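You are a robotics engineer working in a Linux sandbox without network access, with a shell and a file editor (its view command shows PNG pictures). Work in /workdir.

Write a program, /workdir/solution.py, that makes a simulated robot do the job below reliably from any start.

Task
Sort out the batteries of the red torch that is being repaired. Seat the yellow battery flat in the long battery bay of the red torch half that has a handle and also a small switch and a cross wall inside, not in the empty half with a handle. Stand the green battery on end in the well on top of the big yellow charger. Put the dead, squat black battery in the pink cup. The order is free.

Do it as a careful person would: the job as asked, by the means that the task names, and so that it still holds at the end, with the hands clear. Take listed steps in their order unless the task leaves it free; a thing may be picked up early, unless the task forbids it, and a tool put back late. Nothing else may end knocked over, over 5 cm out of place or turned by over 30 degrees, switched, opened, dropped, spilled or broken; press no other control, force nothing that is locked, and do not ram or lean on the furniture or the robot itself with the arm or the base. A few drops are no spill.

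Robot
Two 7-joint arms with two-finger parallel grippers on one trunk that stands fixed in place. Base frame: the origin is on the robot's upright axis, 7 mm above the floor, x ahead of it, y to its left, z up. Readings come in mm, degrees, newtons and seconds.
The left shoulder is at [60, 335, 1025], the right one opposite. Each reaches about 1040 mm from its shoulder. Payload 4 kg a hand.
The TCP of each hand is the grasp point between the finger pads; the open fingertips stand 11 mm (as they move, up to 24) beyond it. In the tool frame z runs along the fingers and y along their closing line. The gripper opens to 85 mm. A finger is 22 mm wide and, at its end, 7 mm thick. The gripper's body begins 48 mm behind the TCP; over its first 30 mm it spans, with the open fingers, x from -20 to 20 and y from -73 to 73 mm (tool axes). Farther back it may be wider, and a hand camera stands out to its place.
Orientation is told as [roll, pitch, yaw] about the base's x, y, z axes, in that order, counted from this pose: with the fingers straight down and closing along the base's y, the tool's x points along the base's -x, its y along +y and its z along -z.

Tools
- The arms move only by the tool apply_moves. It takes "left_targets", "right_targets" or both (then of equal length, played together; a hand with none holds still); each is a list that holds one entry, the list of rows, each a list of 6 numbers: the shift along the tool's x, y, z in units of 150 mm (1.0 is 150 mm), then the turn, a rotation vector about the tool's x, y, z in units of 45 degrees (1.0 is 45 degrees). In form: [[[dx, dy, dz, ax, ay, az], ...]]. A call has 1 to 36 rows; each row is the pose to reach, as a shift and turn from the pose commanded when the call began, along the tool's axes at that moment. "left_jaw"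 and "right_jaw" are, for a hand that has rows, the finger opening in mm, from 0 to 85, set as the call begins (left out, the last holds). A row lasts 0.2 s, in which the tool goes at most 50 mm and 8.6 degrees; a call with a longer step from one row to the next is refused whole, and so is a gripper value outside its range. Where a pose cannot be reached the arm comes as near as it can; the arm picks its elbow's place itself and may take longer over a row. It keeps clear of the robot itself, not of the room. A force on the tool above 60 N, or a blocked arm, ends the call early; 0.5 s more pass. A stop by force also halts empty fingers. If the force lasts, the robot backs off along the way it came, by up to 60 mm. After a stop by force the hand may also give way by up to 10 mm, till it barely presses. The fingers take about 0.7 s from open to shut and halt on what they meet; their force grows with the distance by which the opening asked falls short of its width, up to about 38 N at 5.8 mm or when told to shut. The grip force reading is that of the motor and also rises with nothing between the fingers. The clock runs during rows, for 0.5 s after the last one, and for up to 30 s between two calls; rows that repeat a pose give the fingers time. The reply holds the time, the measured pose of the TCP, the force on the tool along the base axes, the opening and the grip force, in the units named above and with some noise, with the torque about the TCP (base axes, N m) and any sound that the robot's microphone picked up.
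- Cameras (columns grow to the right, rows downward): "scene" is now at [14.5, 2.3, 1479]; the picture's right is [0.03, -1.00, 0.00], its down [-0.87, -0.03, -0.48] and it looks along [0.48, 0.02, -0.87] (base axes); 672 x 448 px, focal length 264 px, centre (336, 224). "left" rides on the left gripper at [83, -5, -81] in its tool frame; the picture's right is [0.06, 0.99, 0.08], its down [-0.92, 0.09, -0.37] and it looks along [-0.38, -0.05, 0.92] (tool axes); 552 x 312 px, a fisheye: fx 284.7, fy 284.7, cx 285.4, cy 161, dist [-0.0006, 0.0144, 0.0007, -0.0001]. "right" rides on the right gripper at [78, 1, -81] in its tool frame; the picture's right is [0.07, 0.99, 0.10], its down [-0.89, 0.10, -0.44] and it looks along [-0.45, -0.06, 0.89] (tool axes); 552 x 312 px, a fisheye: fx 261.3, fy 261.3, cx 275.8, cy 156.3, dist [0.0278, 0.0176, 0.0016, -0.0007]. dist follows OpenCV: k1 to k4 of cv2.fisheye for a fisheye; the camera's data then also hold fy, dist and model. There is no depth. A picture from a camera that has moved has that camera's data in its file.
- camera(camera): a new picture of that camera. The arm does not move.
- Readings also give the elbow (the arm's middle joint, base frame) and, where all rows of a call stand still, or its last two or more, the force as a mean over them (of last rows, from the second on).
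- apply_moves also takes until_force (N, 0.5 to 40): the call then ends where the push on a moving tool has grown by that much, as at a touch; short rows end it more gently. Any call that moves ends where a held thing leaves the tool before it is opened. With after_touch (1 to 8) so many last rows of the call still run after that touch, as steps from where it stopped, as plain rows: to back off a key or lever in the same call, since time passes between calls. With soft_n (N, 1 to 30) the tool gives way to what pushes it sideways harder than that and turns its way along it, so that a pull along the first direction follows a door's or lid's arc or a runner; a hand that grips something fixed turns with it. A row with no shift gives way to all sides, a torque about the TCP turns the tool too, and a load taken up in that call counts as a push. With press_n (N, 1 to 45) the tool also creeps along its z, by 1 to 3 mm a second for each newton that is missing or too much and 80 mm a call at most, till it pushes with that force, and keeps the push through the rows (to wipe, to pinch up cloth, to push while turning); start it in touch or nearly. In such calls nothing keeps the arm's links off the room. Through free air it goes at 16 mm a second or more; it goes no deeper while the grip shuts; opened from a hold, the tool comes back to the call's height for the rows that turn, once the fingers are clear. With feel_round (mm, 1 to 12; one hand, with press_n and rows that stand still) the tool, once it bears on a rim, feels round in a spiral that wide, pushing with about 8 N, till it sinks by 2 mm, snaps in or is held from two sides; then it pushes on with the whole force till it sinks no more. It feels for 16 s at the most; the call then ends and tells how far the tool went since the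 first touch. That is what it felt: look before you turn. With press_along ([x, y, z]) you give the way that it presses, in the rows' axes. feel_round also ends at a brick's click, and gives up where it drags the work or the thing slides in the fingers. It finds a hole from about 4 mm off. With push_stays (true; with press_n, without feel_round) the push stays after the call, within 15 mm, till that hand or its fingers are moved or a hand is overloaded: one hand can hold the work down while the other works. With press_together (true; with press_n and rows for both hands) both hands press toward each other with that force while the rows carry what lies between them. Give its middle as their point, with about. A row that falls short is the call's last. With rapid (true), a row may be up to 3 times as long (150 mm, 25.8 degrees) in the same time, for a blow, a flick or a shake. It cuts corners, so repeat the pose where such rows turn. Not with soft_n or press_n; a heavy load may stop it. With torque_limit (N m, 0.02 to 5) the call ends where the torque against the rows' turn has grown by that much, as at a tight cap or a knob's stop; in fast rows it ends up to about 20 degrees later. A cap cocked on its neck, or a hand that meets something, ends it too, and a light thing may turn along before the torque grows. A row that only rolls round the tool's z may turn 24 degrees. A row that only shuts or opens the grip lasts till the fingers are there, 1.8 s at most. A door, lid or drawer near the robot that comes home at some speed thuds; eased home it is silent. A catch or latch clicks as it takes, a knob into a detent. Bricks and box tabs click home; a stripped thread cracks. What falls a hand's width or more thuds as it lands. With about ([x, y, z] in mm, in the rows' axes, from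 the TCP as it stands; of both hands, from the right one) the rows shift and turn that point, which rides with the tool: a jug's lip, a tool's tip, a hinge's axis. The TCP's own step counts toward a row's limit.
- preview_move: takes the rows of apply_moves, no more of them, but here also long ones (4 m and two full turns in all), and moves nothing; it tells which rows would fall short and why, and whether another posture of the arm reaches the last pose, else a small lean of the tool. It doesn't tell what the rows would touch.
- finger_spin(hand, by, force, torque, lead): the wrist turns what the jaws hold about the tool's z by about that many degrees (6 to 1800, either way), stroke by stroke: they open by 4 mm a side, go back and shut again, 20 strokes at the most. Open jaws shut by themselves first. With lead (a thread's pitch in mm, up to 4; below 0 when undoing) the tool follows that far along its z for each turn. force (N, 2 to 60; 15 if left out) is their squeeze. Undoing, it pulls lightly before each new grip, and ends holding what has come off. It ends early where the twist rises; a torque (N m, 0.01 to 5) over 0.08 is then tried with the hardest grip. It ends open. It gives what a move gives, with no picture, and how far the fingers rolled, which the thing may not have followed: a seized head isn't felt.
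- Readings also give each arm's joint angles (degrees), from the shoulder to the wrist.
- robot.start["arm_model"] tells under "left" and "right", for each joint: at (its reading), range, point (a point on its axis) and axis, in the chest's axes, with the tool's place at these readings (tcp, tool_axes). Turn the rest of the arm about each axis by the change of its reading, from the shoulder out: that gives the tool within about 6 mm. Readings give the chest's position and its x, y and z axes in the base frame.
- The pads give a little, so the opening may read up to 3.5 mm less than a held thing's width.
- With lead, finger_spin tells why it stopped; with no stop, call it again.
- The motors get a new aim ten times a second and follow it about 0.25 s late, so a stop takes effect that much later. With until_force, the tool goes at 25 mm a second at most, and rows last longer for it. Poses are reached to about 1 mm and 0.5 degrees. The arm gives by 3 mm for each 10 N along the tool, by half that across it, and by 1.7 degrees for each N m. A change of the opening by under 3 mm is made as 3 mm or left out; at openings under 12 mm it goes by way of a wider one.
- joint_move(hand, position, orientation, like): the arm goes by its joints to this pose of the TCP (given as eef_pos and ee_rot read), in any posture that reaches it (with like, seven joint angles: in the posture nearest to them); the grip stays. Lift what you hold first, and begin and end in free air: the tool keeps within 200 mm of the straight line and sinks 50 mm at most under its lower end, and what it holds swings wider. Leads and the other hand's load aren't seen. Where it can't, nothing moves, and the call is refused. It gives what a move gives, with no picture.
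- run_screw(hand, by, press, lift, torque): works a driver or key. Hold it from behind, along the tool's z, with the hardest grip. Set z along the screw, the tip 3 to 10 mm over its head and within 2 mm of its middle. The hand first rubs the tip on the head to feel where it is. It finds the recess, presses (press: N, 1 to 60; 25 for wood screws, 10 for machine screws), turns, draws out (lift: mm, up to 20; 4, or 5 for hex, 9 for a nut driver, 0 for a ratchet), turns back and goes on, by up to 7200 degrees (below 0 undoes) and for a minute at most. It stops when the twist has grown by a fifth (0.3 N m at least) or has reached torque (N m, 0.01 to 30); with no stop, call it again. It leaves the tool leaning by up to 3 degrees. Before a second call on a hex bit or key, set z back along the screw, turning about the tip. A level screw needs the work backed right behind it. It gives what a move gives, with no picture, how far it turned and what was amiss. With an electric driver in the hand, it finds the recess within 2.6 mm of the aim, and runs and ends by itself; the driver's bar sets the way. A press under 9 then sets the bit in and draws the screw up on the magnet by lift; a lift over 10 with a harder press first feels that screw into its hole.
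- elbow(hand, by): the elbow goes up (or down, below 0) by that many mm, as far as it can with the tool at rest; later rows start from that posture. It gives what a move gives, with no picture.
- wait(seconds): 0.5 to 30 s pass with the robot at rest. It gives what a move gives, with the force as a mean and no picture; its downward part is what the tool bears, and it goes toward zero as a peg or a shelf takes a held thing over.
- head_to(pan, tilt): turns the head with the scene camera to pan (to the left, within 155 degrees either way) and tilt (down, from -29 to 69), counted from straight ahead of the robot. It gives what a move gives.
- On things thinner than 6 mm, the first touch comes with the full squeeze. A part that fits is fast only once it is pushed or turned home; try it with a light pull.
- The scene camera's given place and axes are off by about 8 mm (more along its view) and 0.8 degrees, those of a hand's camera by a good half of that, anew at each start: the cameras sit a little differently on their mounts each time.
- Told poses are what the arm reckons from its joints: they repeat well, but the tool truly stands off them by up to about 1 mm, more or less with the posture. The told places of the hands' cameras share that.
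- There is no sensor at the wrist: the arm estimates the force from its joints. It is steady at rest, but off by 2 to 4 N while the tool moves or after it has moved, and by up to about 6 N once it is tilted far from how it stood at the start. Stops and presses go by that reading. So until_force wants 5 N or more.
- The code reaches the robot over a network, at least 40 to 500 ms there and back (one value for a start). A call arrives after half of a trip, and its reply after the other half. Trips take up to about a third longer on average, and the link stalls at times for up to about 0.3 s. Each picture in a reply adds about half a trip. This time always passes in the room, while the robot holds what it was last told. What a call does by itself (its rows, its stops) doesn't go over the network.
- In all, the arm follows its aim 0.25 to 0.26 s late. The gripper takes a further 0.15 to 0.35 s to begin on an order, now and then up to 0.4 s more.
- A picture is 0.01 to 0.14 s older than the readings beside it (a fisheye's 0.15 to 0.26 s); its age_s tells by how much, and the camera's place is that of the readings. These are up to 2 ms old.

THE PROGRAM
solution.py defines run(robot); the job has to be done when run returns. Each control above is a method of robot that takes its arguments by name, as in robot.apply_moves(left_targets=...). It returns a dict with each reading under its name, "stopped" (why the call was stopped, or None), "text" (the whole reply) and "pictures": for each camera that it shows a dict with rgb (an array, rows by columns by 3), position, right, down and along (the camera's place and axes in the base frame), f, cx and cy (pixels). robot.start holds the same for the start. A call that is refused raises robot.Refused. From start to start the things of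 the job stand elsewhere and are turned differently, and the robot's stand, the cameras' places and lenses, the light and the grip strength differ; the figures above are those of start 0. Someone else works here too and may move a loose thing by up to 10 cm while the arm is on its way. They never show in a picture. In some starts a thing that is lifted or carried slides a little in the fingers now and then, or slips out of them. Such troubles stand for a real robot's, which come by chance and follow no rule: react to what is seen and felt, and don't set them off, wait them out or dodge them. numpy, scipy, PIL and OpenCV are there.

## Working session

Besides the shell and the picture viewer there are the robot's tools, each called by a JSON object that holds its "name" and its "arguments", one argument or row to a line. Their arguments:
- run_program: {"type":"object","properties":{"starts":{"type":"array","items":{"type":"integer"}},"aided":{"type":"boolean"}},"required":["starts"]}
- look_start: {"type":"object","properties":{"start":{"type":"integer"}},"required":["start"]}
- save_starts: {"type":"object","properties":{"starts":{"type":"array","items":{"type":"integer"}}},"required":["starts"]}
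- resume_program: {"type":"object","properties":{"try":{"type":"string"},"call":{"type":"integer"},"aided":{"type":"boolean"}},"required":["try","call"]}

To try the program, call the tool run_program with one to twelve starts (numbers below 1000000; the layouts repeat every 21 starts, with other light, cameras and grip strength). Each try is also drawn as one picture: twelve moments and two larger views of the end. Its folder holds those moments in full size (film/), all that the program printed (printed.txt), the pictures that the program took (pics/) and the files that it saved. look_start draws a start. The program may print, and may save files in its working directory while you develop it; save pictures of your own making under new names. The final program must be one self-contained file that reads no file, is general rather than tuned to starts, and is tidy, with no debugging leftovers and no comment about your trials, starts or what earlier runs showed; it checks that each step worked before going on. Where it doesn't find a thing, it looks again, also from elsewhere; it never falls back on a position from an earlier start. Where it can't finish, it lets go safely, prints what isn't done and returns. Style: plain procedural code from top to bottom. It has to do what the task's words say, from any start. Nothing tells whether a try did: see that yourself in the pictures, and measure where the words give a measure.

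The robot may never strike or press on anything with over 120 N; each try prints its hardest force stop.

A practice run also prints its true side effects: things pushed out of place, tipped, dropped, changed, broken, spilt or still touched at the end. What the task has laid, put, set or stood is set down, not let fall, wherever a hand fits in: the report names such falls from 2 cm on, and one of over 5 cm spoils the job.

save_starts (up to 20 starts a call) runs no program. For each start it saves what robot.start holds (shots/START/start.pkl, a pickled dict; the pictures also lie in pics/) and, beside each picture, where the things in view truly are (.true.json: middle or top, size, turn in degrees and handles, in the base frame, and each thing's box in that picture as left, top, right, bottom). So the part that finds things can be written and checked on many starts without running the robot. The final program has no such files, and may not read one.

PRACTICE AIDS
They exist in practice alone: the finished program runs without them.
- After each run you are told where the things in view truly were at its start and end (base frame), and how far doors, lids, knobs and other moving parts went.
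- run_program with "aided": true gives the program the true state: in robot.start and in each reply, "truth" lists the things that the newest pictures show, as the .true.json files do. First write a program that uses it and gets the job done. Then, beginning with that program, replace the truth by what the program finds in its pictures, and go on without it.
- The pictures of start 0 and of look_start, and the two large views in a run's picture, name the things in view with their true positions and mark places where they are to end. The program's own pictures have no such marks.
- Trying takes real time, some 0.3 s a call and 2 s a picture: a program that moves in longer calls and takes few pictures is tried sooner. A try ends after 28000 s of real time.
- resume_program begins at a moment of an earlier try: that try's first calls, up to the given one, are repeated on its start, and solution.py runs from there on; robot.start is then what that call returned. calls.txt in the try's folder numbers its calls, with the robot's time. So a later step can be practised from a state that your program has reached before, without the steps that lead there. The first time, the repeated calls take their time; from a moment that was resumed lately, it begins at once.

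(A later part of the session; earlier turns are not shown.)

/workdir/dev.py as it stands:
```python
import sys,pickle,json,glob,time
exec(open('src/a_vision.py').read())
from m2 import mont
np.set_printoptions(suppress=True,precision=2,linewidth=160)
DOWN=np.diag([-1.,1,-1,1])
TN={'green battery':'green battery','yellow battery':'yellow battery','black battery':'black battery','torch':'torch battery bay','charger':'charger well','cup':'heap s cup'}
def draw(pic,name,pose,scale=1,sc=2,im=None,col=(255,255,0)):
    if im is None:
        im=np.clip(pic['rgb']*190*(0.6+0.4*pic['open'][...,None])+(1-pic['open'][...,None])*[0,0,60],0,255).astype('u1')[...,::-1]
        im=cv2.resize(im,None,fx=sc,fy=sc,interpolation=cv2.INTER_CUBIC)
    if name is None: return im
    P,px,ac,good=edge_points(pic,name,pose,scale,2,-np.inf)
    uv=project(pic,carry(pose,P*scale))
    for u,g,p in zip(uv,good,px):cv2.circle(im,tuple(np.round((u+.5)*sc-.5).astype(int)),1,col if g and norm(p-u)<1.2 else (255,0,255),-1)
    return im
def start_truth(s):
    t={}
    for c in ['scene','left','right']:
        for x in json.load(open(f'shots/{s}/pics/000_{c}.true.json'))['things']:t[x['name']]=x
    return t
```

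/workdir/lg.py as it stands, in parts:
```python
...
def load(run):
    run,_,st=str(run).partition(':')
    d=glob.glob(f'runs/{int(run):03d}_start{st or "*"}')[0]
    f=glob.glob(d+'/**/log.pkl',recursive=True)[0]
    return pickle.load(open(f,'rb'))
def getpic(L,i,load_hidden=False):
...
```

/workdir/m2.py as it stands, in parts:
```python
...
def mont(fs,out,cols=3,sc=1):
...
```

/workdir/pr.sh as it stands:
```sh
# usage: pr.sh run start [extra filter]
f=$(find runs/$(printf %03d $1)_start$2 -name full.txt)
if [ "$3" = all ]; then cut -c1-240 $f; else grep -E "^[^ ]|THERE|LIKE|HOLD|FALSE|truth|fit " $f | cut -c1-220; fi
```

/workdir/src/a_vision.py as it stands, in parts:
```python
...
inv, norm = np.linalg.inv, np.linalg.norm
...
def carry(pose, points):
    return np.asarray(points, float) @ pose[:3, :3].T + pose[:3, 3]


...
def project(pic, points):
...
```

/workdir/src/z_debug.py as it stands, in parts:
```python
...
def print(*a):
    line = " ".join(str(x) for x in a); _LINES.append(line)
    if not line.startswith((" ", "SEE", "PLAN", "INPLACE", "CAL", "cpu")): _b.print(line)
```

View /workdir/v/a.png

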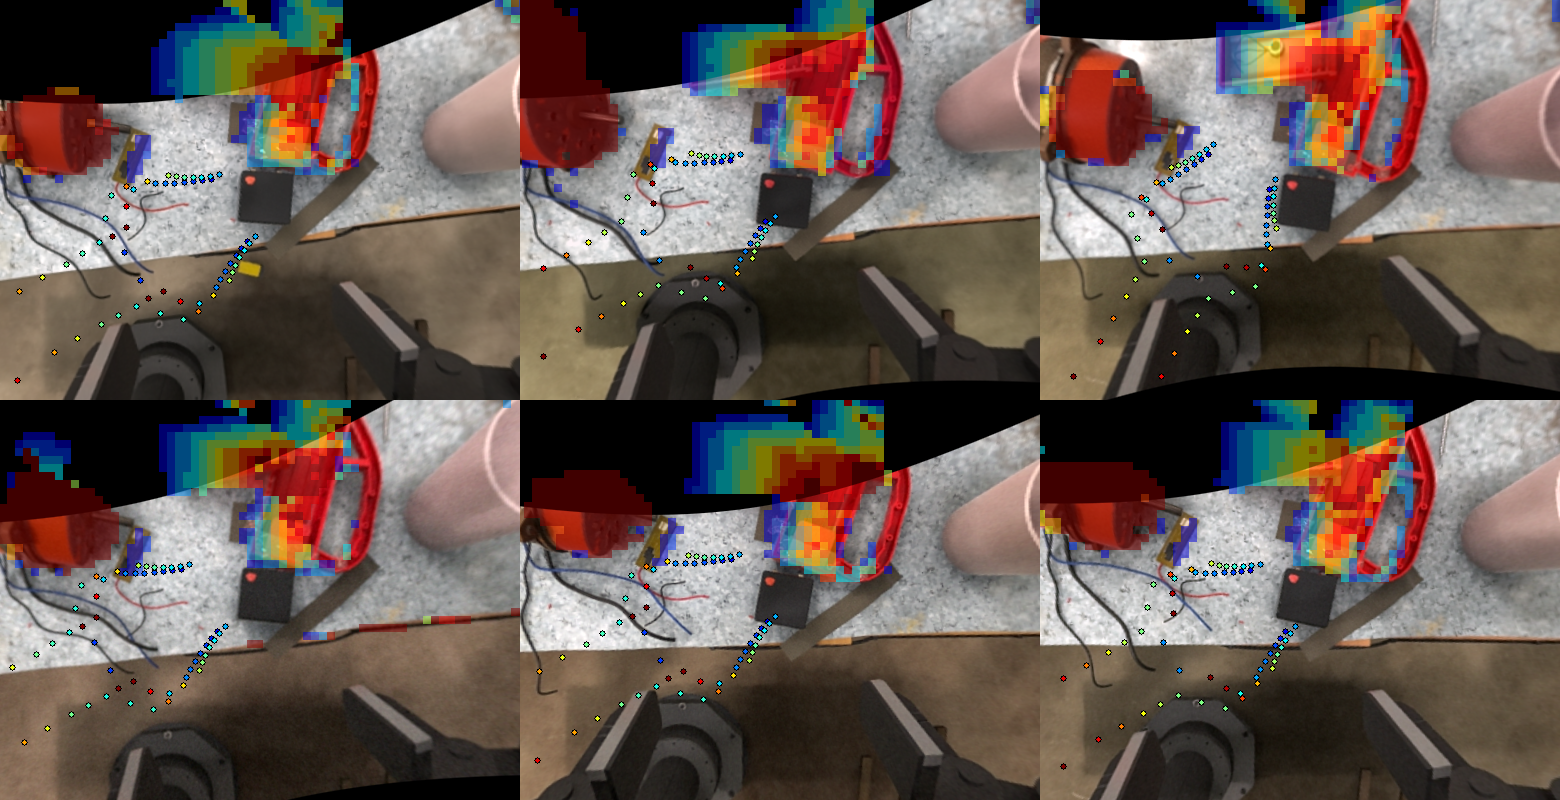

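```bash
cd /workdir && cat > t14.py <<'EOF'
# truth moves of things that are not held
exec(open('lg.py').read())
for d in sorted(glob.glob('runs/0*_start*')):
    r=int(d[5:8]); s=d.split('start')[1]
    if r<int(sys.argv[1]): continue
    try: L=load(f'{r}:{s}')
    except Exception: continue
    last={};touched=set()
    for i,e in enumerate(L['pics']):
        for t in e['truth'] or []:
            p=np.array(t.get('centre',t.get('top')),float);n=t['name']
            if n in last and norm(p-last[n][1])>7 and n not in touched: print(r,s,n,last[n],'->',i,p,e['stack'][:2])
            last[n]=i,p
        if e['stack'][0]=='take_up':
            touched.add(min((n for n in e['things'] if 'battery' in n),key=lambda n:norm(e['things'][n]['pose'][:2,3]-e['tool'][:2,3])))
print(sorted(last))
EOF
python3 t14.py 13; bash pr.sh 15 19 all | grep -A14 "HOLD yellow" | cut -c1-200
```

```text
13 1 screw (4, array([756., 295., 773.])) -> 20 [731. 300. 773.] ['view_spot', 'locate']
13 1 screw (21, array([731., 300., 773.])) -> 25 [557. 104. 769.] ['view_spot', 'locate']
13 1 screw (25, array([557., 104., 769.])) -> 25 [731. 300. 773.] ['view_spot', 'locate']
13 1 screw (25, array([731., 300., 773.])) -> 25 [756. 295. 773.] ['view_spot', 'locate']
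13 1 motor lead (26, array([549.,  23., 768.])) -> 26 [563.   7. 770.] ['view_spot', 'locate']
13 1 motor lead (27, array([563.,   7., 770.])) -> 27 [549.  23. 768.] ['view_spot', 'locate']
13 1 motor lead (27, array([549.,  23., 768.])) -> 29 [563.   7. 770.] ['take_up']
13 1 screw (25, array([756., 295., 773.])) -> 30 [557. 104. 769.] ['bring_over', 'put_in_bay']
13 1 screw (30, array([557., 104., 769.])) -> 30 [731. 300. 773.] ['bring_over', 'put_in_bay']
13 1 screw (30, array([731., 300., 773.])) -> 30 [756. 295. 773.] ['bring_over', 'put_in_bay']
13 1 screw (30, array([756., 295., 773.])) -> 30 [771. 252. 773.] ['bring_over', 'put_in_bay']
13 1 screw (30, array([771., 252., 773.])) -> 32 [557. 104. 769.] ['view_spot', 'locate']
13 1 screw (32, array([557., 104., 769.])) -> 32 [731. 300. 773.] ['view_spot', 'locate']
13 1 screw (32, array([731., 300., 773.])) -> 32 [756. 295. 773.] ['view_spot', 'locate']
13 1 screw (32, array([756., 295., 773.])) -> 33 [557. 104. 769.] ['view_spot', 'locate']
13 1 motor lead (31, array([563.,   7., 770.])) -> 33 [549.  23. 768.] ['view_spot', 'locate']
13 1 motor lead (33, array([549.,  23., 768.])) -> 33 [563.   7. 770.] ['view_spot', 'locate']
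13 1 motor lead (34, array([563.,   7., 770.])) -> 34 [549.  23. 768.] ['view_spot', 'locate']
13 1 motor lead (34, array([549.,  23., 768.])) -> 36 [563.   7. 770.] ['take_up']
13 1 screw (37, array([557., 104., 769.])) -> 37 [731. 300. 773.] ['bring_over', 'put_in_bay']
13 1 screw (37, array([731., 300., 773.])) -> 37 [756. 295. 773.] ['bring_over', 'put_in_bay']
13 1 screw (37, array([756., 295., 773.])) -> 37 [771. 252. 773.] ['bring_over', 'put_in_bay']
13 1 screw (37, array([771., 252., 773.])) -> 39 [557. 104. 769.] ['view_spot', 'locate']
13 1 screw (39, array([557., 104., 769.])) -> 39 [731. 300. 773.] ['view_spot', 'locate']
13 1 screw (39, array([731., 300., 773.])) -> 39 [756. 295. 773.] ['view_spot', 'locate']
13 1 screw (39, array([756., 295., 773.])) -> 40 [557. 104. 769.] ['view_spot', 'locate']
13 1 motor lead (38, array([563.,   7., 770.])) -> 40 [549.  23. 768.] ['view_spot', 'locate']
13 1 motor lead (40, array([549.,  23., 768.])) -> 40 [563.   7. 770.] ['view_spot', 'locate']
13 1 motor lead (41, array([563.,   7., 770.])) -> 41 [549.  23. 768.] ['view_spot', 'locate']
13 1 motor lead (41, array([549.,  23., 768.])) -> 43 [563.   7. 770.] ['take_up']
13 1 screw (44, array([557., 104., 769.])) -> 44 [731. 300. 773.] ['bring_over', 'put_in_bay']
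13 1 screw (44, array([731., 300., 773.])) -> 44 [756. 295. 773.] ['bring_over', 'put_in_bay']
13 1 screw (44, array([756., 295., 773.])) -> 46 [557. 104. 769.] ['view_spot', 'locate']
13 1 screw (46, array([557., 104., 769.])) -> 46 [731. 300. 773.] ['view_spot', 'locate']
13 1 screw (46, array([731., 300., 773.])) -> 46 [756. 295. 773.] ['view_spot', 'locate']
13 1 screw (46, array([756., 295., 773.])) -> 47 [557. 104. 769.] ['view_spot', 'locate']
13 1 motor lead (45, array([563.,   7., 770.])) -> 47 [549.  23. 768.] ['view_spot', 'locate']
13 1 motor lead (47, array([549.,  23., 768.])) -> 47 [563.   7. 770.] ['view_spot', 'locate']
13 1 motor lead (48, array([563.,   7., 770.])) -> 48 [549.  23. 768.] ['view_spot', 'locate']
13 1 motor lead (48, array([549.,  23., 768.])) -> 50 [563.   7. 770.] ['take_up']
13 1 screw (51, array([557., 104., 769.])) -> 51 [731. 300. 773.] ['bring_over', 'put_in_bay']
13 1 screw (51, array([731., 300., 773.])) -> 51 [756. 295. 773.] ['bring_over', 'put_in_bay']
13 1 screw (51, array([756., 295., 773.])) -> 52 [557. 104. 769.] ['view_spot', 'locate']
13 1 screw (52, array([557., 104., 769.])) -> 52 [731. 300. 773.] ['view_spot', 'locate']
13 1 screw (52, array([731., 300., 773.])) -> 52 [756. 295. 773.] ['view_spot', 'locate']
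13 1 screw (52, array([756., 295., 773.])) -> 52 [771. 252. 773.] ['view_spot', 'locate']
13 1 screw (52, array([771., 252., 773.])) -> 53 [557. 104. 769.] ['view_spot', 'locate']
13 1 motor lead (50, array([563.,   7., 770.])) -> 53 [549.  23. 768.] ['view_spot', 'locate']
13 1 motor lead (53, array([549.,  23., 768.])) -> 53 [563.   7. 770.] ['view_spot', 'locate']
13 1 motor lead (59, array([563.,   7., 770.])) -> 59 [549.  23. 768.] ['bring_over', 'put_on_bench']
13 1 motor lead (59, array([549.,  23., 768.])) -> 62 [563.   7. 770.] ['view_spot', 'locate']
13 1 motor lead (62, array([563.,   7., 770.])) -> 62 [549.  23. 768.] ['view_spot', 'locate']
13 1 motor lead (62, array([549.,  23., 768.])) -> 64 [563.   7. 770.] ['take_up']
13 2 screw (3, array([757.,  54., 773.])) -> 3 [785.  -2. 773.] ['calibrate']
13 2 screw (3, array([785.,  -2., 773.])) -> 6 [757.  54. 773.] ['calibrate']
13 2 screw (6, array([757.,  54., 773.])) -> 6 [781.  44. 773.] ['calibrate']
13 2 screw (6, array([781.,  44., 773.])) -> 21 [757.  54. 773.] ['take_up']
13 2 screw (25, array([757.,  54., 773.])) -> 25 [ 564. -105.  768.] ['view_spot', 'locate']
13 2 screw (25, array([ 564., -105.,  768.])) -> 25 [781.  44. 773.] ['view_spot', 'locate']
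13 2 motor lead (26, array([ 505., -110.,  765.])) -> 26 [ 525. -190.  770.] ['view_spot', 'locate']
13 2 screw (25, array([781.,  44., 773.])) -> 26 [757.  54. 773.] ['view_spot', 'locate']
13 2 screw (26, array([757.,  54., 773.])) -> 30 [ 564. -105.  768.] ['bring_over', 'put_in_bay']
13 2 motor lead (29, array([ 525., -190.,  770.])) -> 30 [ 505. -110.  765.] ['bring_over', 'put_in_bay']
13 2 screw (30, array([ 564., -105.,  768.])) -> 30 [757.  54. 773.] ['bring_over', 'put_in_bay']
13 2 screw (31, array([757.,  54., 773.])) -> 31 [ 564. -105.  768.] ['view_spot', 'locate']
13 2 insulation offcut (32, array([ 543., -117.,  767.])) -> 32 [ 518. -141.  767.] ['view_spot', 'locate']
13 2 motor lead (32, array([ 505., -110.,  765.])) -> 35 [ 525. -190.  770.] ['view_spot', 'locate']
13 3 screw (6, array([710., 292., 773.])) -> 6 [735. 286. 773.] ['calibrate']
13 3 screw (6, array([735., 286., 773.])) -> 19 [710. 292. 773.] ['view_spot', 'locate']
13 3 screw (21, array([710., 292., 773.])) -> 21 [498. 115. 768.] ['take_up']
13 3 screw (21, array([498., 115., 768.])) -> 25 [710. 292. 773.] ['view_spot', 'locate']
13 3 screw (25, array([710., 292., 773.])) -> 25 [735. 286. 773.] ['view_spot', 'locate']
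13 3 motor lead (26, array([496.,  60., 765.])) -> 26 [527.  13. 768.] ['view_spot', 'locate']
13 3 screw (25, array([735., 286., 773.])) -> 26 [710. 292. 773.] ['view_spot', 'locate']
13 3 screw (26, array([710., 292., 773.])) -> 30 [498. 115. 768.] ['bring_over', 'put_in_bay']
13 3 screw (30, array([498., 115., 768.])) -> 30 [710. 292. 773.] ['bring_over', 'put_in_bay']
13 3 motor lead (27, array([527.,  13., 768.])) -> 30 [496.  60. 765.] ['bring_over', 'put_in_bay']
13 3 screw (30, array([710., 292., 773.])) -> 31 [498. 115. 768.] ['view_spot', 'locate']
13 3 screw (31, array([498., 115., 768.])) -> 31 [710. 292. 773.] ['view_spot', 'locate']
13 3 screw (31, array([710., 292., 773.])) -> 31 [735. 286. 773.] ['view_spot', 'locate']
13 3 screw (31, array([735., 286., 773.])) -> 32 [498. 115. 768.] ['view_spot', 'locate']
13 3 motor lead (32, array([496.,  60., 765.])) -> 32 [527.  13. 768.] ['view_spot', 'locate']
13 3 insulation offcut (30, array([535.,  80., 766.])) -> 38 [510. -95. 766.] ['bring_over', 'put_on_bench']
14 1 screw (4, array([756., 295., 773.])) -> 20 [731. 300. 773.] ['view_spot', 'locate']
14 1 screw (21, array([731., 300., 773.])) -> 25 [557. 104. 769.] ['view_spot', 'locate']
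14 1 screw (25, array([557., 104., 769.])) -> 25 [731. 300. 773.] ['view_spot', 'locate']
14 1 screw (25, array([731., 300., 773.])) -> 25 [756. 295. 773.] ['view_spot', 'locate']
14 1 motor lead (26, array([549.,  23., 768.])) -> 26 [563.   7. 770.] ['view_spot', 'locate']
14 1 motor lead (27, array([563.,   7., 770.])) -> 27 [549.  23. 768.] ['view_spot', 'locate']
14 1 motor lead (27, array([549.,  23., 768.])) -> 29 [563.   7. 770.] ['take_up']
14 1 screw (25, array([756., 295., 773.])) -> 30 [557. 104. 769.] ['bring_over', 'put_in_bay']
14 1 screw (30, array([557., 104., 769.])) -> 30 [731. 300. 773.] ['bring_over', 'put_in_bay']
14 1 screw (30, array([731., 300., 773.])) -> 30 [756. 295. 773.] ['bring_over', 'put_in_bay']
14 1 screw (30, array([756., 295., 773.])) -> 30 [771. 252. 773.] ['bring_over', 'put_in_bay']
14 1 screw (30, array([771., 252., 773.])) -> 31 [557. 104. 769.] ['view_spot', 'locate']
14 1 screw (31, array([557., 104., 769.])) -> 31 [731. 300. 773.] ['view_spot', 'locate']
14 1 screw (31, array([731., 300., 773.])) -> 31 [756. 295. 773.] ['view_spot', 'locate']
14 1 screw (31, array([756., 295., 773.])) -> 31 [771. 252. 773.] ['view_spot', 'locate']
14 1 screw (31, array([771., 252., 773.])) -> 32 [557. 104. 769.] ['view_spot', 'locate']
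14 1 motor lead (29, array([563.,   7., 770.])) -> 32 [549.  23. 768.] ['view_spot', 'locate']
14 1 motor lead (32, array([549.,  23., 768.])) -> 32 [563.   7. 770.] ['view_spot', 'locate']
14 1 screw (49, array([557., 104., 769.])) -> 49 [731. 300. 773.] ['view_spot', 'locate']
14 1 screw (49, array([731., 300., 773.])) -> 49 [756. 295. 773.] ['view_spot', 'locate']
14 1 screw (49, array([756., 295., 773.])) -> 49 [771. 252. 773.] ['view_spot', 'locate']
14 1 motor lead (41, array([563.,   7., 770.])) -> 50 [549.  23. 768.] ['view_spot', 'locate']
14 1 motor lead (50, array([549.,  23., 768.])) -> 50 [563.   7. 770.] ['view_spot', 'locate']
14 10 screw (3, array([704., 238., 765.])) -> 3 [728. 233. 765.] ['calibrate']
14 10 screw (3, array([728., 233., 765.])) -> 6 [704. 238. 765.] ['calibrate']
14 10 screw (6, array([704., 238., 765.])) -> 20 [491.  45. 760.] ['view_spot', 'locate']
14 10 screw (20, array([491.,  45., 760.])) -> 21 [704. 238. 765.] ['take_up']
14 10 screw (21, array([704., 238., 765.])) -> 25 [491.  45. 760.] ['view_spot', 'locate']
14 10 screw (25, array([491.,  45., 760.])) -> 25 [704. 238. 765.] ['view_spot', 'locate']
14 10 screw (25, array([704., 238., 765.])) -> 25 [728. 233. 765.] ['view_spot', 'locate']
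14 10 motor lead (26, array([489.,  19., 757.])) -> 26 [526. -50. 762.] ['view_spot', 'locate']
14 10 screw (25, array([728., 233., 765.])) -> 30 [491.  45. 760.] ['bring_over', 'put_in_bay']
14 10 screw (30, array([491.,  45., 760.])) -> 30 [704. 238. 765.] ['bring_over', 'put_in_bay']
14 10 motor lead (29, array([526., -50., 762.])) -> 30 [489.  19. 757.] ['bring_over', 'put_in_bay']
14 10 insulation offcut (30, array([529.,  26., 759.])) -> 30 [509.  -2. 759.] ['bring_over', 'put_in_bay']
14 10 screw (30, array([704., 238., 765.])) -> 31 [491.  45. 760.] ['view_spot', 'locate']
14 10 screw (31, array([491.,  45., 760.])) -> 31 [704. 238. 765.] ['view_spot', 'locate']
14 10 screw (31, array([704., 238., 765.])) -> 31 [728. 233. 765.] ['view_spot', 'locate']
14 10 screw (31, array([728., 233., 765.])) -> 32 [491.  45. 760.] ['view_spot', 'locate']
14 10 motor lead (32, array([489.,  19., 757.])) -> 32 [526. -50. 762.] ['view_spot', 'locate']
14 10 screw (49, array([491.,  45., 760.])) -> 49 [704. 238. 765.] ['view_spot', 'locate']
14 10 screw (49, array([704., 238., 765.])) -> 49 [728. 233. 765.] ['view_spot', 'locate']
14 10 motor lead (41, array([526., -50., 762.])) -> 49 [489.  19. 756.] ['view_spot', 'locate']
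14 10 screw (49, array([728., 233., 765.])) -> 50 [491.  45. 760.] ['view_spot', 'locate']
14 10 motor lead (50, array([489.,  19., 756.])) -> 50 [526. -50. 762.] ['view_spot', 'locate']
14 10 heap s cup (54, array([ 558., -434.,  762.])) -> 55 [ 561. -470.  762.] ['take_up']
14 10 plastic cup (54, array([ 558., -434.,  803.])) -> 55 [ 561. -470.  803.] ['take_up']
14 4 screw (4, array([796., 267., 769.])) -> 6 [772. 272. 769.] ['calibrate']
14 4 screw (25, array([772., 272., 769.])) -> 25 [796. 267. 769.] ['view_spot', 'locate']
14 4 motor lead (26, array([583.,   5., 766.])) -> 26 [591. -12. 767.] ['view_spot', 'locate']
14 4 motor lead (27, array([591., -12., 767.])) -> 27 [583.   5. 766.] ['view_spot', 'locate']
14 4 motor lead (27, array([583.,   5., 766.])) -> 29 [591. -12. 767.] ['take_up']
14 4 screw (25, array([796., 267., 769.])) -> 30 [601.  73. 765.] ['bring_over', 'put_in_bay']
14 4 screw (30, array([601.,  73., 765.])) -> 30 [772. 272. 769.] ['bring_over', 'put_in_bay']
14 4 screw (30, array([772., 272., 769.])) -> 30 [796. 267. 769.] ['bring_over', 'put_in_bay']
14 4 screw (30, array([796., 267., 769.])) -> 30 [809. 222. 769.] ['bring_over', 'put_in_bay']
14 4 motor lead (29, array([591., -12., 767.])) -> 30 [583.   5. 766.] ['bring_over', 'put_in_bay']
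14 4 screw (30, array([809., 222., 769.])) -> 31 [772. 272. 769.] ['view_spot', 'locate']
14 4 screw (31, array([772., 272., 769.])) -> 31 [601.  73. 765.] ['view_spot', 'locate']
14 4 screw (31, array([601.,  73., 765.])) -> 31 [796. 267. 769.] ['view_spot', 'locate']
14 4 screw (31, array([796., 267., 769.])) -> 32 [601.  73. 765.] ['view_spot', 'locate']
14 4 motor lead (32, array([583.,   5., 766.])) -> 32 [591. -12. 767.] ['view_spot', 'locate']
14 4 motor lead (38, array([591., -12., 767.])) -> 38 [583.   5. 766.] ['bring_over', 'put_on_bench']
14 4 motor lead (38, array([583.,   5., 766.])) -> 41 [591. -12. 767.] ['view_spot', 'locate']
14 4 motor lead (41, array([591., -12., 767.])) -> 41 [583.   5. 766.] ['view_spot', 'locate']
14 4 motor lead (41, array([583.,   5., 766.])) -> 42 [591. -12. 767.] ['view_spot', 'locate']
14 4 screw (32, array([601.,  73., 765.])) -> 49 [772. 272. 769.] ['view_spot', 'locate']
14 4 screw (49, array([772., 272., 769.])) -> 49 [796. 267. 769.] ['view_spot', 'locate']
14 4 screw (49, array([796., 267., 769.])) -> 49 [809. 222. 769.] ['view_spot', 'locate']
14 4 motor lead (43, array([591., -12., 767.])) -> 50 [583.   5. 766.] ['view_spot', 'locate']
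14 4 motor lead (50, array([583.,   5., 766.])) -> 50 [591. -12. 767.] ['view_spot', 'locate']
14 5 screw (3, array([751., 271., 767.])) -> 3 [776. 265. 767.] ['calibrate']
14 5 screw (3, array([776., 265., 767.])) -> 3 [789. 221. 767.] ['calibrate']
14 5 screw (3, array([789., 221., 767.])) -> 4 [776. 265. 767.] ['calibrate']
14 5 screw (4, array([776., 265., 767.])) -> 6 [751. 271. 767.] ['calibrate']
14 5 screw (6, array([751., 271., 767.])) -> 6 [776. 265. 767.] ['calibrate']
14 5 screw (6, array([776., 265., 767.])) -> 20 [751. 271. 767.] ['view_spot', 'locate']
14 5 screw (20, array([751., 271., 767.])) -> 20 [561.  99. 762.] ['view_spot', 'locate']
14 5 screw (20, array([561.,  99., 762.])) -> 21 [751. 271. 767.] ['take_up']
14 5 motor lead (26, array([538.,  52., 759.])) -> 26 [574. -13. 764.] ['view_spot', 'locate']
14 5 screw (26, array([751., 271., 767.])) -> 30 [561.  99. 762.] ['bring_over', 'put_in_bay']
< truncated lines 165-490 >
...56., 311., 808.])) -> 101 [862. 299. 808.] ['view_spot', 'locate']
15 16 meter power key (89, array([812., 307., 798.])) -> 101 [818. 297. 798.] ['view_spot', 'locate']
15 16 multimeter (90, array([808., 306., 784.])) -> 101 [814. 296. 784.] ['view_spot', 'locate']
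15 16 red meter lead (90, array([938., 347., 774.])) -> 101 [945. 332. 774.] ['view_spot', 'locate']
15 16 hob lid (90, array([870., 271., 771.])) -> 101 [874. 259. 771.] ['view_spot', 'locate']
15 16 black meter lead (90, array([964., 281., 774.])) -> 101 [968. 264. 774.] ['view_spot', 'locate']
15 16 small spanner (90, array([827., 233., 768.])) -> 102 [829. 223. 768.] ['view_spot', 'locate']
15 16 black probe (90, array([860., 205., 772.])) -> 103 [861. 193. 772.] ['take_up']
15 16 red probe (90, array([862., 178., 772.])) -> 103 [862. 167. 772.] ['take_up']
15 16 screw (96, array([620.,  45., 763.])) -> 103 [809. 174. 768.] ['take_up']
15 16 red meter plug (107, array([853., 323., 808.])) -> 111 [858. 313. 808.] ['view_spot', 'locate']
15 16 black meter plug (107, array([862., 299., 808.])) -> 111 [866. 289. 808.] ['view_spot', 'locate']
15 16 meter power key (107, array([818., 297., 798.])) -> 111 [822. 289. 798.] ['view_spot', 'locate']
15 16 multimeter (108, array([814., 296., 784.])) -> 111 [818. 287. 784.] ['view_spot', 'locate']
15 16 red meter lead (108, array([945., 332., 774.])) -> 111 [950. 319. 774.] ['view_spot', 'locate']
15 16 hob lid (108, array([874., 259., 771.])) -> 111 [877. 248. 771.] ['view_spot', 'locate']
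15 16 black meter lead (108, array([968., 264., 774.])) -> 111 [971. 251. 774.] ['view_spot', 'locate']
15 16 small spanner (108, array([829., 223., 768.])) -> 112 [830. 214. 768.] ['view_spot', 'locate']
15 16 black probe (108, array([861., 193., 772.])) -> 113 [861. 183. 772.] ['take_up']
15 16 red probe (108, array([862., 167., 772.])) -> 113 [861. 157. 772.] ['take_up']
15 16 large spanner (90, array([857., 145., 768.])) -> 113 [853. 124. 768.] ['take_up']
15 16 red meter plug (124, array([858., 313., 808.])) -> 128 [864. 300. 808.] ['view_spot', 'locate']
15 16 black meter plug (124, array([866., 289., 808.])) -> 128 [870. 275. 808.] ['view_spot', 'locate']
15 16 meter power key (124, array([822., 289., 798.])) -> 128 [827. 277. 798.] ['view_spot', 'locate']
15 16 multimeter (125, array([818., 287., 784.])) -> 128 [823. 276. 784.] ['view_spot', 'locate']
15 16 red meter lead (125, array([950., 319., 774.])) -> 128 [956. 302. 774.] ['view_spot', 'locate']
15 16 hob lid (125, array([877., 248., 771.])) -> 128 [879. 235. 771.] ['view_spot', 'locate']
15 16 small spanner (125, array([830., 214., 768.])) -> 128 [832. 202. 768.] ['view_spot', 'locate']
15 16 black meter lead (125, array([971., 251., 774.])) -> 129 [973. 233. 774.] ['view_spot', 'locate']
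15 16 black probe (125, array([861., 183., 772.])) -> 132 [861. 171. 772.] ['take_up']
15 16 red probe (125, array([861., 157., 772.])) -> 132 [860. 145. 772.] ['take_up']
15 16 screw (108, array([809., 174., 768.])) -> 132 [808. 155. 768.] ['take_up']
15 16 red meter plug (131, array([864., 300., 808.])) -> 135 [870. 287. 808.] ['view_spot', 'locate']
15 16 black meter plug (131, array([870., 275., 808.])) -> 135 [875. 262. 808.] ['view_spot', 'locate']
15 16 meter power key (131, array([827., 277., 798.])) -> 135 [831. 266. 798.] ['view_spot', 'locate']
15 16 multimeter (132, array([823., 276., 784.])) -> 135 [827. 265. 784.] ['view_spot', 'locate']
15 16 red meter lead (132, array([956., 302., 774.])) -> 135 [962. 286. 774.] ['view_spot', 'locate']
15 16 hob lid (132, array([879., 235., 771.])) -> 135 [882. 221. 771.] ['view_spot', 'locate']
15 16 small spanner (132, array([832., 202., 768.])) -> 136 [832. 191. 768.] ['view_spot', 'locate']
15 16 black meter lead (132, array([973., 233., 774.])) -> 136 [976. 216. 774.] ['view_spot', 'locate']
15 17 screw (21, array([749., 223., 771.])) -> 21 [774. 216. 771.] ['take_up']
15 17 screw (21, array([774., 216., 771.])) -> 25 [749. 223. 771.] ['bring_over', 'put_on_bench']
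15 17 screw (25, array([749., 223., 771.])) -> 25 [774. 216. 771.] ['bring_over', 'put_on_bench']
15 17 screw (25, array([774., 216., 771.])) -> 28 [749. 223. 771.] ['view_spot', 'locate']
15 17 screw (30, array([749., 223., 771.])) -> 30 [774. 216. 771.] ['take_up']
15 17 screw (30, array([774., 216., 771.])) -> 34 [749. 223. 771.] ['bring_over', 'put_on_bench']
15 17 screw (34, array([749., 223., 771.])) -> 34 [774. 216. 771.] ['bring_over', 'put_on_bench']
15 17 screw (34, array([774., 216., 771.])) -> 37 [749. 223. 771.] ['view_spot', 'locate']
15 17 screw (39, array([749., 223., 771.])) -> 39 [774. 216. 771.] ['take_up']
15 17 screw (39, array([774., 216., 771.])) -> 43 [749. 223. 771.] ['bring_over', 'put_on_bench']
15 17 screw (43, array([749., 223., 771.])) -> 43 [785. 172. 771.] ['bring_over', 'put_on_bench']
15 17 screw (43, array([785., 172., 771.])) -> 46 [749. 223. 771.] ['view_spot', 'locate']
15 17 screw (48, array([749., 223., 771.])) -> 48 [774. 216. 771.] ['take_up']
15 17 screw (48, array([774., 216., 771.])) -> 52 [749. 223. 771.] ['view_spot', 'locate']
15 17 screw (52, array([749., 223., 771.])) -> 52 [774. 216. 771.] ['view_spot', 'locate']
15 17 motor lead (53, array([527.,  -4., 763.])) -> 53 [559. -57. 768.] ['view_spot', 'locate']
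15 17 screw (52, array([774., 216., 771.])) -> 57 [534.  25. 766.] ['bring_over', 'put_in_bay']
15 17 screw (57, array([534.,  25., 766.])) -> 57 [749. 223. 771.] ['bring_over', 'put_in_bay']
15 17 screw (57, array([749., 223., 771.])) -> 57 [774. 216. 771.] ['bring_over', 'put_in_bay']
15 17 motor lead (56, array([559., -57., 768.])) -> 57 [527.  -4. 763.] ['bring_over', 'put_in_bay']
15 17 screw (57, array([774., 216., 771.])) -> 57 [785. 172. 771.] ['bring_over', 'put_in_bay']
15 17 screw (57, array([785., 172., 771.])) -> 58 [749. 223. 771.] ['view_spot', 'locate']
15 17 screw (58, array([749., 223., 771.])) -> 58 [534.  25. 766.] ['view_spot', 'locate']
15 17 screw (58, array([534.,  25., 766.])) -> 58 [774. 216. 771.] ['view_spot', 'locate']
15 17 screw (58, array([774., 216., 771.])) -> 59 [534.  25. 766.] ['view_spot', 'locate']
15 17 motor lead (59, array([527.,  -4., 763.])) -> 59 [559. -57. 768.] ['view_spot', 'locate']
15 17 screw (59, array([534.,  25., 766.])) -> 76 [749. 223. 771.] ['view_spot', 'locate']
15 17 screw (76, array([749., 223., 771.])) -> 76 [534.  25. 766.] ['view_spot', 'locate']
15 17 screw (76, array([534.,  25., 766.])) -> 76 [774. 216. 771.] ['view_spot', 'locate']
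15 17 screw (76, array([774., 216., 771.])) -> 77 [534.  25. 766.] ['view_spot', 'locate']
15 17 motor lead (70, array([559., -57., 768.])) -> 77 [527.  -4. 763.] ['view_spot', 'locate']
15 17 motor lead (77, array([527.,  -4., 763.])) -> 77 [559. -57. 768.] ['view_spot', 'locate']
15 18 screw (3, array([760., 304., 772.])) -> 3 [785. 300. 772.] ['calibrate']
15 18 screw (3, array([785., 300., 772.])) -> 6 [760. 304. 772.] ['calibrate']
15 18 screw (6, array([760., 304., 772.])) -> 6 [785. 300. 772.] ['calibrate']
15 18 screw (6, array([785., 300., 772.])) -> 20 [760. 304. 772.] ['view_spot', 'locate']
15 18 screw (20, array([760., 304., 772.])) -> 20 [576. 106. 767.] ['view_spot', 'locate']
15 18 screw (20, array([576., 106., 767.])) -> 21 [760. 304. 772.] ['take_up']
15 18 screw (25, array([760., 304., 772.])) -> 25 [785. 300. 772.] ['view_spot', 'locate']
15 18 motor lead (26, array([576.,  30., 767.])) -> 26 [603.   6. 773.] ['view_spot', 'locate']
15 18 screw (25, array([785., 300., 772.])) -> 30 [576. 106. 767.] ['bring_over', 'put_in_bay']
15 18 screw (30, array([576., 106., 767.])) -> 30 [760. 304. 772.] ['bring_over', 'put_in_bay']
15 18 screw (30, array([760., 304., 772.])) -> 30 [785. 300. 772.] ['bring_over', 'put_in_bay']
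15 18 screw (30, array([785., 300., 772.])) -> 30 [799. 256. 772.] ['bring_over', 'put_in_bay']
15 18 motor lead (29, array([603.,   6., 773.])) -> 30 [576.  30. 767.] ['bring_over', 'put_in_bay']
15 18 screw (30, array([799., 256., 772.])) -> 31 [576. 106. 767.] ['view_spot', 'locate']
15 18 screw (31, array([576., 106., 767.])) -> 31 [760. 304. 772.] ['view_spot', 'locate']
15 18 screw (31, array([760., 304., 772.])) -> 31 [785. 300. 772.] ['view_spot', 'locate']
15 18 screw (31, array([785., 300., 772.])) -> 31 [799. 256. 772.] ['view_spot', 'locate']
15 18 screw (31, array([799., 256., 772.])) -> 32 [576. 106. 767.] ['view_spot', 'locate']
15 18 motor lead (32, array([576.,  30., 767.])) -> 32 [603.   6. 773.] ['view_spot', 'locate']
15 18 screw (32, array([576., 106., 767.])) -> 51 [760. 304. 772.] ['view_spot', 'locate']
15 18 screw (51, array([760., 304., 772.])) -> 51 [785. 300. 772.] ['view_spot', 'locate']
15 18 screw (51, array([785., 300., 772.])) -> 51 [799. 256. 772.] ['view_spot', 'locate']
15 18 motor lead (43, array([603.,   6., 773.])) -> 52 [576.  30. 767.] ['view_spot', 'locate']
15 18 motor lead (52, array([576.,  30., 767.])) -> 52 [603.   6. 773.] ['view_spot', 'locate']
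15 19 screw (39, array([756., 287., 763.])) -> 39 [781. 283. 763.] ['view_spot', 'locate']
15 19 motor lead (40, array([569.,  15., 758.])) -> 40 [584.  -4. 761.] ['view_spot', 'locate']
15 19 screw (39, array([781., 283., 763.])) -> 40 [756. 287. 763.] ['view_spot', 'locate']
15 19 motor lead (41, array([584.,  -4., 761.])) -> 41 [569.  15. 758.] ['view_spot', 'locate']
15 19 motor lead (41, array([569.,  15., 758.])) -> 43 [584.  -4. 761.] ['take_up']
15 19 screw (44, array([756., 287., 763.])) -> 44 [563.  81. 758.] ['view_spot', 'locate']
15 19 screw (44, array([563.,  81., 758.])) -> 44 [781. 283. 763.] ['view_spot', 'locate']
15 19 screw (44, array([781., 283., 763.])) -> 45 [563.  81. 758.] ['view_spot', 'locate']
15 19 motor lead (43, array([584.,  -4., 761.])) -> 45 [569.  15. 758.] ['view_spot', 'locate']
15 19 motor lead (45, array([569.,  15., 758.])) -> 45 [584.  -4. 761.] ['view_spot', 'locate']
15 19 motor lead (46, array([584.,  -4., 761.])) -> 46 [569.  15. 758.] ['view_spot', 'locate']
15 19 motor lead (46, array([569.,  15., 758.])) -> 48 [584.  -4. 761.] ['take_up']
15 19 screw (49, array([563.,  81., 758.])) -> 49 [756. 287. 763.] ['bring_over', 'put_in_bay']
15 19 screw (49, array([756., 287., 763.])) -> 49 [781. 283. 763.] ['bring_over', 'put_in_bay']
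15 19 screw (49, array([781., 283., 763.])) -> 49 [795. 239. 763.] ['bring_over', 'put_in_bay']
15 19 motor lead (48, array([584.,  -4., 761.])) -> 49 [569.  15. 758.] ['bring_over', 'put_in_bay']
15 19 screw (49, array([795., 239., 763.])) -> 50 [756. 287. 763.] ['view_spot', 'locate']
15 19 screw (50, array([756., 287., 763.])) -> 50 [563.  81. 758.] ['view_spot', 'locate']
15 19 screw (50, array([563.,  81., 758.])) -> 50 [781. 283. 763.] ['view_spot', 'locate']
15 19 screw (50, array([781., 283., 763.])) -> 50 [795. 239. 763.] ['view_spot', 'locate']
15 19 screw (50, array([795., 239., 763.])) -> 51 [563.  81. 758.] ['view_spot', 'locate']
15 19 motor lead (51, array([569.,  15., 758.])) -> 51 [584.  -4. 761.] ['view_spot', 'locate']
15 19 motor lead (54, array([584.,  -4., 761.])) -> 54 [569.  15. 758.] ['view_spot', 'locate']
15 19 motor lead (54, array([569.,  15., 758.])) -> 57 [584.  -4. 761.] ['bring_over', 'put_on_bench']
15 19 motor lead (57, array([584.,  -4., 761.])) -> 57 [569.  15. 758.] ['bring_over', 'put_on_bench']
15 19 motor lead (57, array([569.,  15., 758.])) -> 60 [584.  -4. 761.] ['view_spot', 'locate']
15 19 motor lead (60, array([584.,  -4., 761.])) -> 60 [569.  15. 758.] ['view_spot', 'locate']
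15 19 motor lead (60, array([569.,  15., 758.])) -> 62 [584.  -4. 761.] ['take_up']
15 19 screw (51, array([563.,  81., 758.])) -> 68 [756. 287. 763.] ['view_spot', 'locate']
15 19 screw (68, array([756., 287., 763.])) -> 68 [563.  81. 758.] ['view_spot', 'locate']
15 19 screw (68, array([563.,  81., 758.])) -> 68 [781. 283. 763.] ['view_spot', 'locate']
15 19 screw (68, array([781., 283., 763.])) -> 69 [563.  81. 758.] ['view_spot', 'locate']
15 19 motor lead (62, array([584.,  -4., 761.])) -> 69 [569.  15. 758.] ['view_spot', 'locate']
15 19 motor lead (69, array([569.,  15., 758.])) -> 69 [584.  -4. 761.] ['view_spot', 'locate']
['battery charger', 'bench rag', 'black battery', 'black cable', 'black meter plug', 'black probe', 'black wire', 'cable offcut', 'carton flap', 'charger cord', 'charger plug', 'charger switch', 'charger well', 'charging board', 'fan motor', 'fan rotor', 'green battery', 'heap s cup', 'hob lid', 'iron cord', 'iron holder', 'iron plug', 'loose torch wire', 'mains cable', 'meter power key', 'minus contact spring', 'motor cable', 'motor lead', 'motor shaft', 'multimeter', 'pink wire', 'plastic cup', 'plus contact spring', 'red meter plug', 'red screwdriver', 'red wire', 'screw', 'small spanner', 'solder tin', 'soldering iron', 'tool drawer', 'tool stand', 'torch barrel', 'torch battery bay', 'torch carton', 'torch case', 'torch cover', 'torch head', 'torch strap', 'torch switch', 'torn strap end', 'wooden block', 'yellow battery', 'yellow wire']
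   HOLD yellow battery p49 None 48/50 25/27 48/50 24/26 33/49 0/20 0/38 d[-3.6 -0.2  8.6] r[-0.  -0.9  0. ] <[583.8 235.5 806.9] yaw-84.0 upz+ lean0.9>
   THERE torch p49 True 53/60 52/60 54/60 56/60 53/61 d[-0.   0.5  0.5] r-0.1 <[583.3 236.7 756.5] yaw-84.2 upz+ lean0.0>
  mv c256 t537.2 go<bring_over l [582.1 246.9 851.8] e[ 0.7  0.4 -0. ] 0.2 j[ -7  41  -2  90 -31  52 109] F[0.6, 2.1, -3.1] w43.9   
  mv c257 t538.8 go<put_in_bay l [581.2 255.6 846.9] e[-0.  -0.5  0.2] 0.3 j[-19  46 -10  91 -38  54 122] F[1.7, 1.6, -3.6] w43.9   
  mv c258 t541.3 lower<put_in_bay l [581.2 255.6 821.4] e[ 0.4  0.7 -0.5] 0.2 j[-20  49 -11  91 -39  52 124] F[3.0, 1.1, -1.7] w43.9   
  mv c259 t543.1 go<put_in_bay l [580.7 261.1 821.4] e[0.  0.2 0.1] 0.2 j[-20  49 -11  91 -39  52 125] F[2.5, 0.2, -2.6] w43.9   
  mv c260 t545.7 lower<put_in_bay l [581.9 248.9 813.8] e[-0.1 -0.8  0.8] 0.5 j[ -8  45  -4  92 -32  47 113] F[1.9, 0.9, -0.3] w43.9   
  mv c261 t546.9 go<put_in_bay l [581.9 248.6 815.6] e[-0.2 -0.1  0.2] 0.3 j[ -8  44  -4  92 -32  47 113] F[2.2, 1.4, -2.9] w43.9   
  mv c262 t549.0 set_jaw<let_go l [581.8 248.5 815.7] e[-0.  -0.2  0.1] 0.2 j[ -8  44  -4  92 -32  47 113] F[1.9, 1.1, 1.0] w52.4   
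  mv c263 t551.2 go<put_in_bay l [581.8 248.4 850.7] e[0.3 0.2 0.4] 0.2 j[ -7  41  -2  91 -31  51 110] F[1.7, 2.0, 0.2] w52.4   
  mv c264 t553.8 set_jaw<press_home l [581.9 248.5 850.9] e[-0.  -0.  -0.2] 0.0 j[ -7  41  -2  91 -31  51 110] F[1.6, 2.1, 0.1] w0.0   
  mv c265 t555.1 go<press_home l [583.7 232.2 836.1] e[-0.2 -0.1 -0.5] 0.1 j[ -6  42  -3  91 -32  49 110] F[2.0, 0.8, 0.1] w0.0   
  mv c266 t557.7 lower<press_home l [583.7 232.2 811.1] e[0.5 0.1 5.9] 0.2 j[ -6  44  -3  92 -32  46 111] F[-0.6, 1.8, 10.9] w0.0   
  mv c267 t559.1 go<press_home l [583.7 232.2 848.1] e[-0.2  0.4 -4.9] 0.4 j[ -6  42  -3  91 -31  50 109] F[1.6, 1.5, 0.7] w0.0   
SEE torch [50, 51] [583.3 236.7 756.5] (0.798, <[582.8 238.  756.5] yaw-84.2 upz+ lean0.0>, 1.01)
```

```bash
cd /workdir && cat > /tmp/v.py <<'EOF'
exec(open('lg.py').read())
L=load('15:17');ims=[]
for i in (52,53,58,59):
    pic=getpic(L,i);P=L['job']['things']['torch']['pose']
    x,y=np.meshgrid(np.arange(-85,125,.3),np.arange(80,-45,-.3));g=carry(P,np.stack([x,y,0*x+20],-1))
    px=project(pic,g).astype('f4');im=cv2.remap(pic['rgb'],px[...,0],px[...,1],cv2.INTER_CUBIC)
    ims.append(np.clip(np.maximum(im,0)**.7*230,0,255).astype('u1')[...,::-1].copy())
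mont(ims,'v/a.png',2)
EOF
python3 /tmp/v.py
```

```text
(no output)
```

View /workdir/v/a.png

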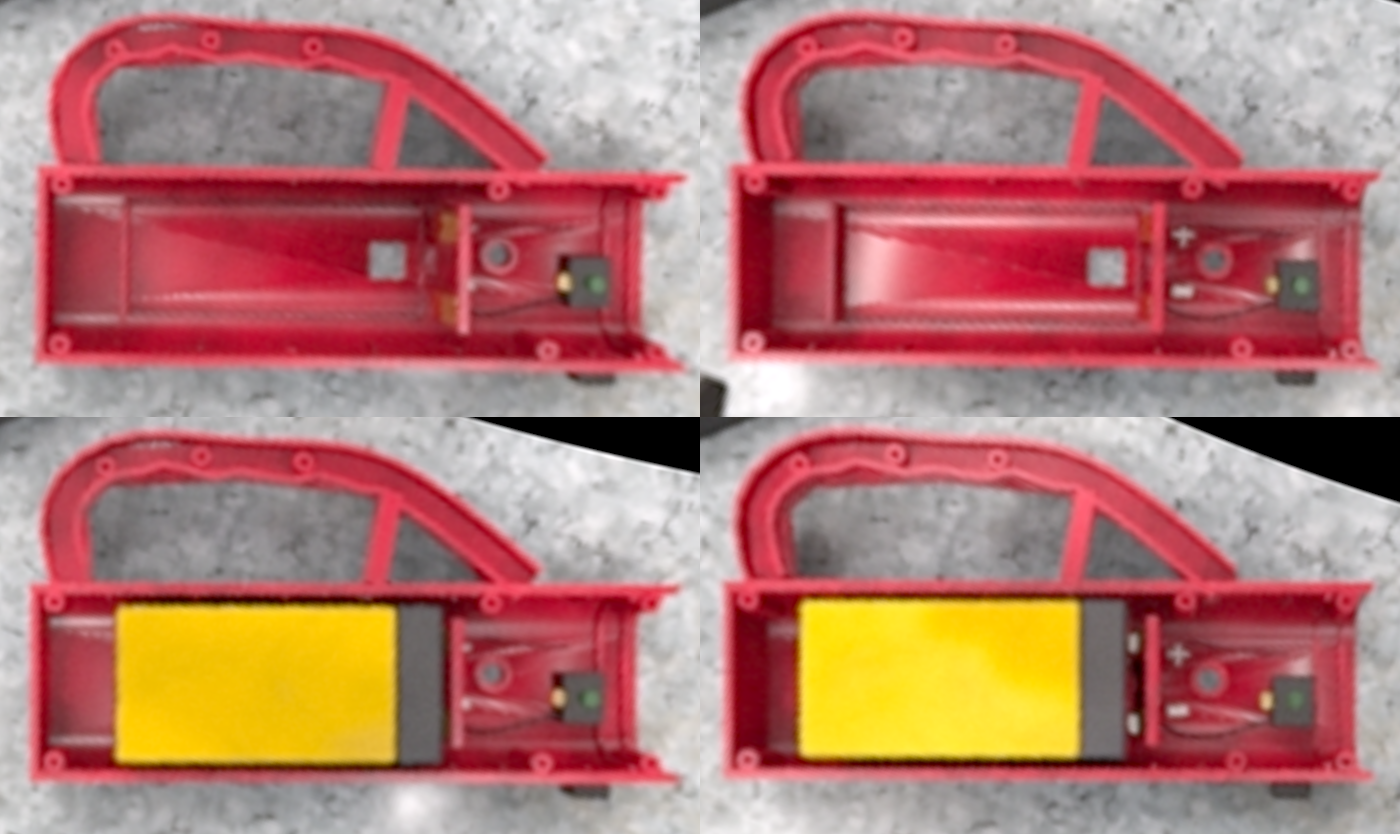

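```bash
cd /workdir && grep -n "slant" src/a_vision.py && grep -n "room to spare" src/c_job.py && sed -i 's/if n in last and norm/if n in (*TN.values(),"hob lid","fan motor","torch cover","torch carton","charging board") and n in last and norm/; s/^print(sorted(last))//' t14.py && python3 t14.py 13 | grep -v "^15 16" | cut -c1-150 | head -20; for f in $(find runs/01[45]* -name full.txt); do grep -H "^SEE black" $f | awk -F'[(]' '{split($2,a,","); if (a[1]>0.5 && a[1]<0.78) print}' | sed 's/runs.//; s/.full.txt:SEE black battery//' | cut -c1-130; done | grep -v start16
```

```text
391:    slant = 0.01 if norm(view, axis=1).mean() < 170 else 0.25  # from afar, a face seen edge-on is too thin
394:    keep = ((view * face).sum(1) > slant) & (((view * out).sum(1) < 0.01) | (edges[:, 9] > 0)) & (points[:, 2] > above)
195:        if plan["name"] != "black battery":  # which has room to spare wherever it goes
14 10 heap s cup (54, array([ 558., -434.,  762.])) -> 55 [ 561. -470.  762.] ['take_up']
014_start10 [53, 54] [ 564.  -432.9  800.7] (0.613, <[ 556.2 -434.   780.8] yaw-86.9 upx+ lean0.0>, 1.01)
014_start7 [102, 103] [ 594.7 -292.1  774.6] (0.761, <[ 594.2 -290.7  773.9] yaw-9.9 upz+ lean0.0>, 0.997)
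014_start7 [109, 110] [ 592.7 -291.6  774.4] (0.767, <[ 592.8 -290.6  773.9] yaw-10.3 upz+ lean0.0>, 0.997)
014_start7 [116, 117] [ 591.9 -290.8  775. ] (0.779, <[ 591.  -289.9  773.9] yaw-10.4 upz+ lean0.0>, 0.997)
014_start8 [35, 36] [ 542. -288.  785.] (0.701, <[ 547.6 -317.   776.5] yaw-16.3 upz+ lean3.3>, 1)
014_start9 [64, 65] [ 544.  -196.   784.6] (0.729, <[ 566.9 -206.   778.6] yaw-6.2 upz+ lean0.0>, 0.992)
015_start13 [37, 38] [ 452.  -304.   779.7] (0.748, <[ 473.4 -319.8  773.7] yaw-15.6 upz+ lean0.0>, 1)
015_start15 [40, 41] [ 612.  -286.   768.4] (0.692, <[ 608.7 -268.5  768.4] yaw-6.4 upz+ lean0.0>, 0.984)
015_start15 [45, 46] [ 608.8 -268.4  819. ] (0.731, <[ 605.2 -265.2  768.4] yaw-19.6 upz+ lean0.0>, 0.991)
015_start15 [50, 51] [ 605.2 -265.2  768.4] (0.741, <[ 605.1 -265.1  768.4] yaw-19.6 upz+ lean0.0>, 0.99)
```

```bash
cd /workdir && cat t9.py; cat t8.py; python3 t9.py "black battery" 15:15/0 15:13/0 14:9/0 15:16/1 15:16/7 15:16/8
```

```text
exec(open('lg.py').read())
name=sys.argv[1];ims=[]
for r in sys.argv[2:]:
    r,_,k=r.partition('/')
    L=load(r);J=L['job'];c=[c for c in L['calls'] if c[0]==name][int(k or 0)]
    J['things']=L['pics'][c[1][0]]['things'];pics=[getpic(L,i,True) for i in c[1]]
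    m,p,s=recognise(J,pics,name,c[2],c[3]);print(r,m,p[:3,3],s,p[2,:3])
    for pic in pics:
        im=draw(dict(pic,rgb=np.maximum(pic['rgb'],0)**0.6),None,None,sc=4);draw(pic,name,p,s,4,im)
        u=(project(pic,p[:3,3])*4).astype(int);im=cv2.copyMakeBorder(im,190,190,190,190,0)
        ims.append(im[u[1]:u[1]+380,u[0]:u[0]+380])
mont(ims,'v/a.png',4)
exec(open('lg.py').read())
from multiprocessing import Pool
cv2.setNumThreads(1)
L=load('14:7');J=L['job']
def one(c):
    o=[];J['things']={};pics=[getpic(L,i,True) for i in c[1]]
    for name in SHAPES:
        m,p,s=recognise(J,pics,name,c[2],None)
        if m>0.3:o.append(f"{name[:6]} {m:.2f} {p[:2,3].astype(int)}")
    return f"{c[2][:2]} "+' | '.join(o)
with Pool(4) as P: print('\n'.join(P.map(one,[c for c in L['calls'] if c[2][0] in (580,760)])))
15:15 0.6924735416306389 [ 608.74 -268.51  768.36] 0.9843879748611889 [ 0. -0.  1.]
15:13 0.7475388892491658 [ 473.41 -319.82  773.7 ] 0.9995243822050286 [-0.  0.  1.]
14:9 0.728855807463328 [ 566.92 -206.03  778.57] 0.9921501378874938 [-0. -0.  1.]
15:16 0.8954278373718261 [ 606.79 -203.54  784.04] 1.0142244940464622 [ 1. -0.  0.]
15:16 0.668041672706604 [944.54 448.24 784.04] 1.000001523624061 [1. 0. 0.]
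15:16 0.6292807261943817 [945.06 446.62 784.04] 0.9996516740779248 [ 1. -0.  0.]
```

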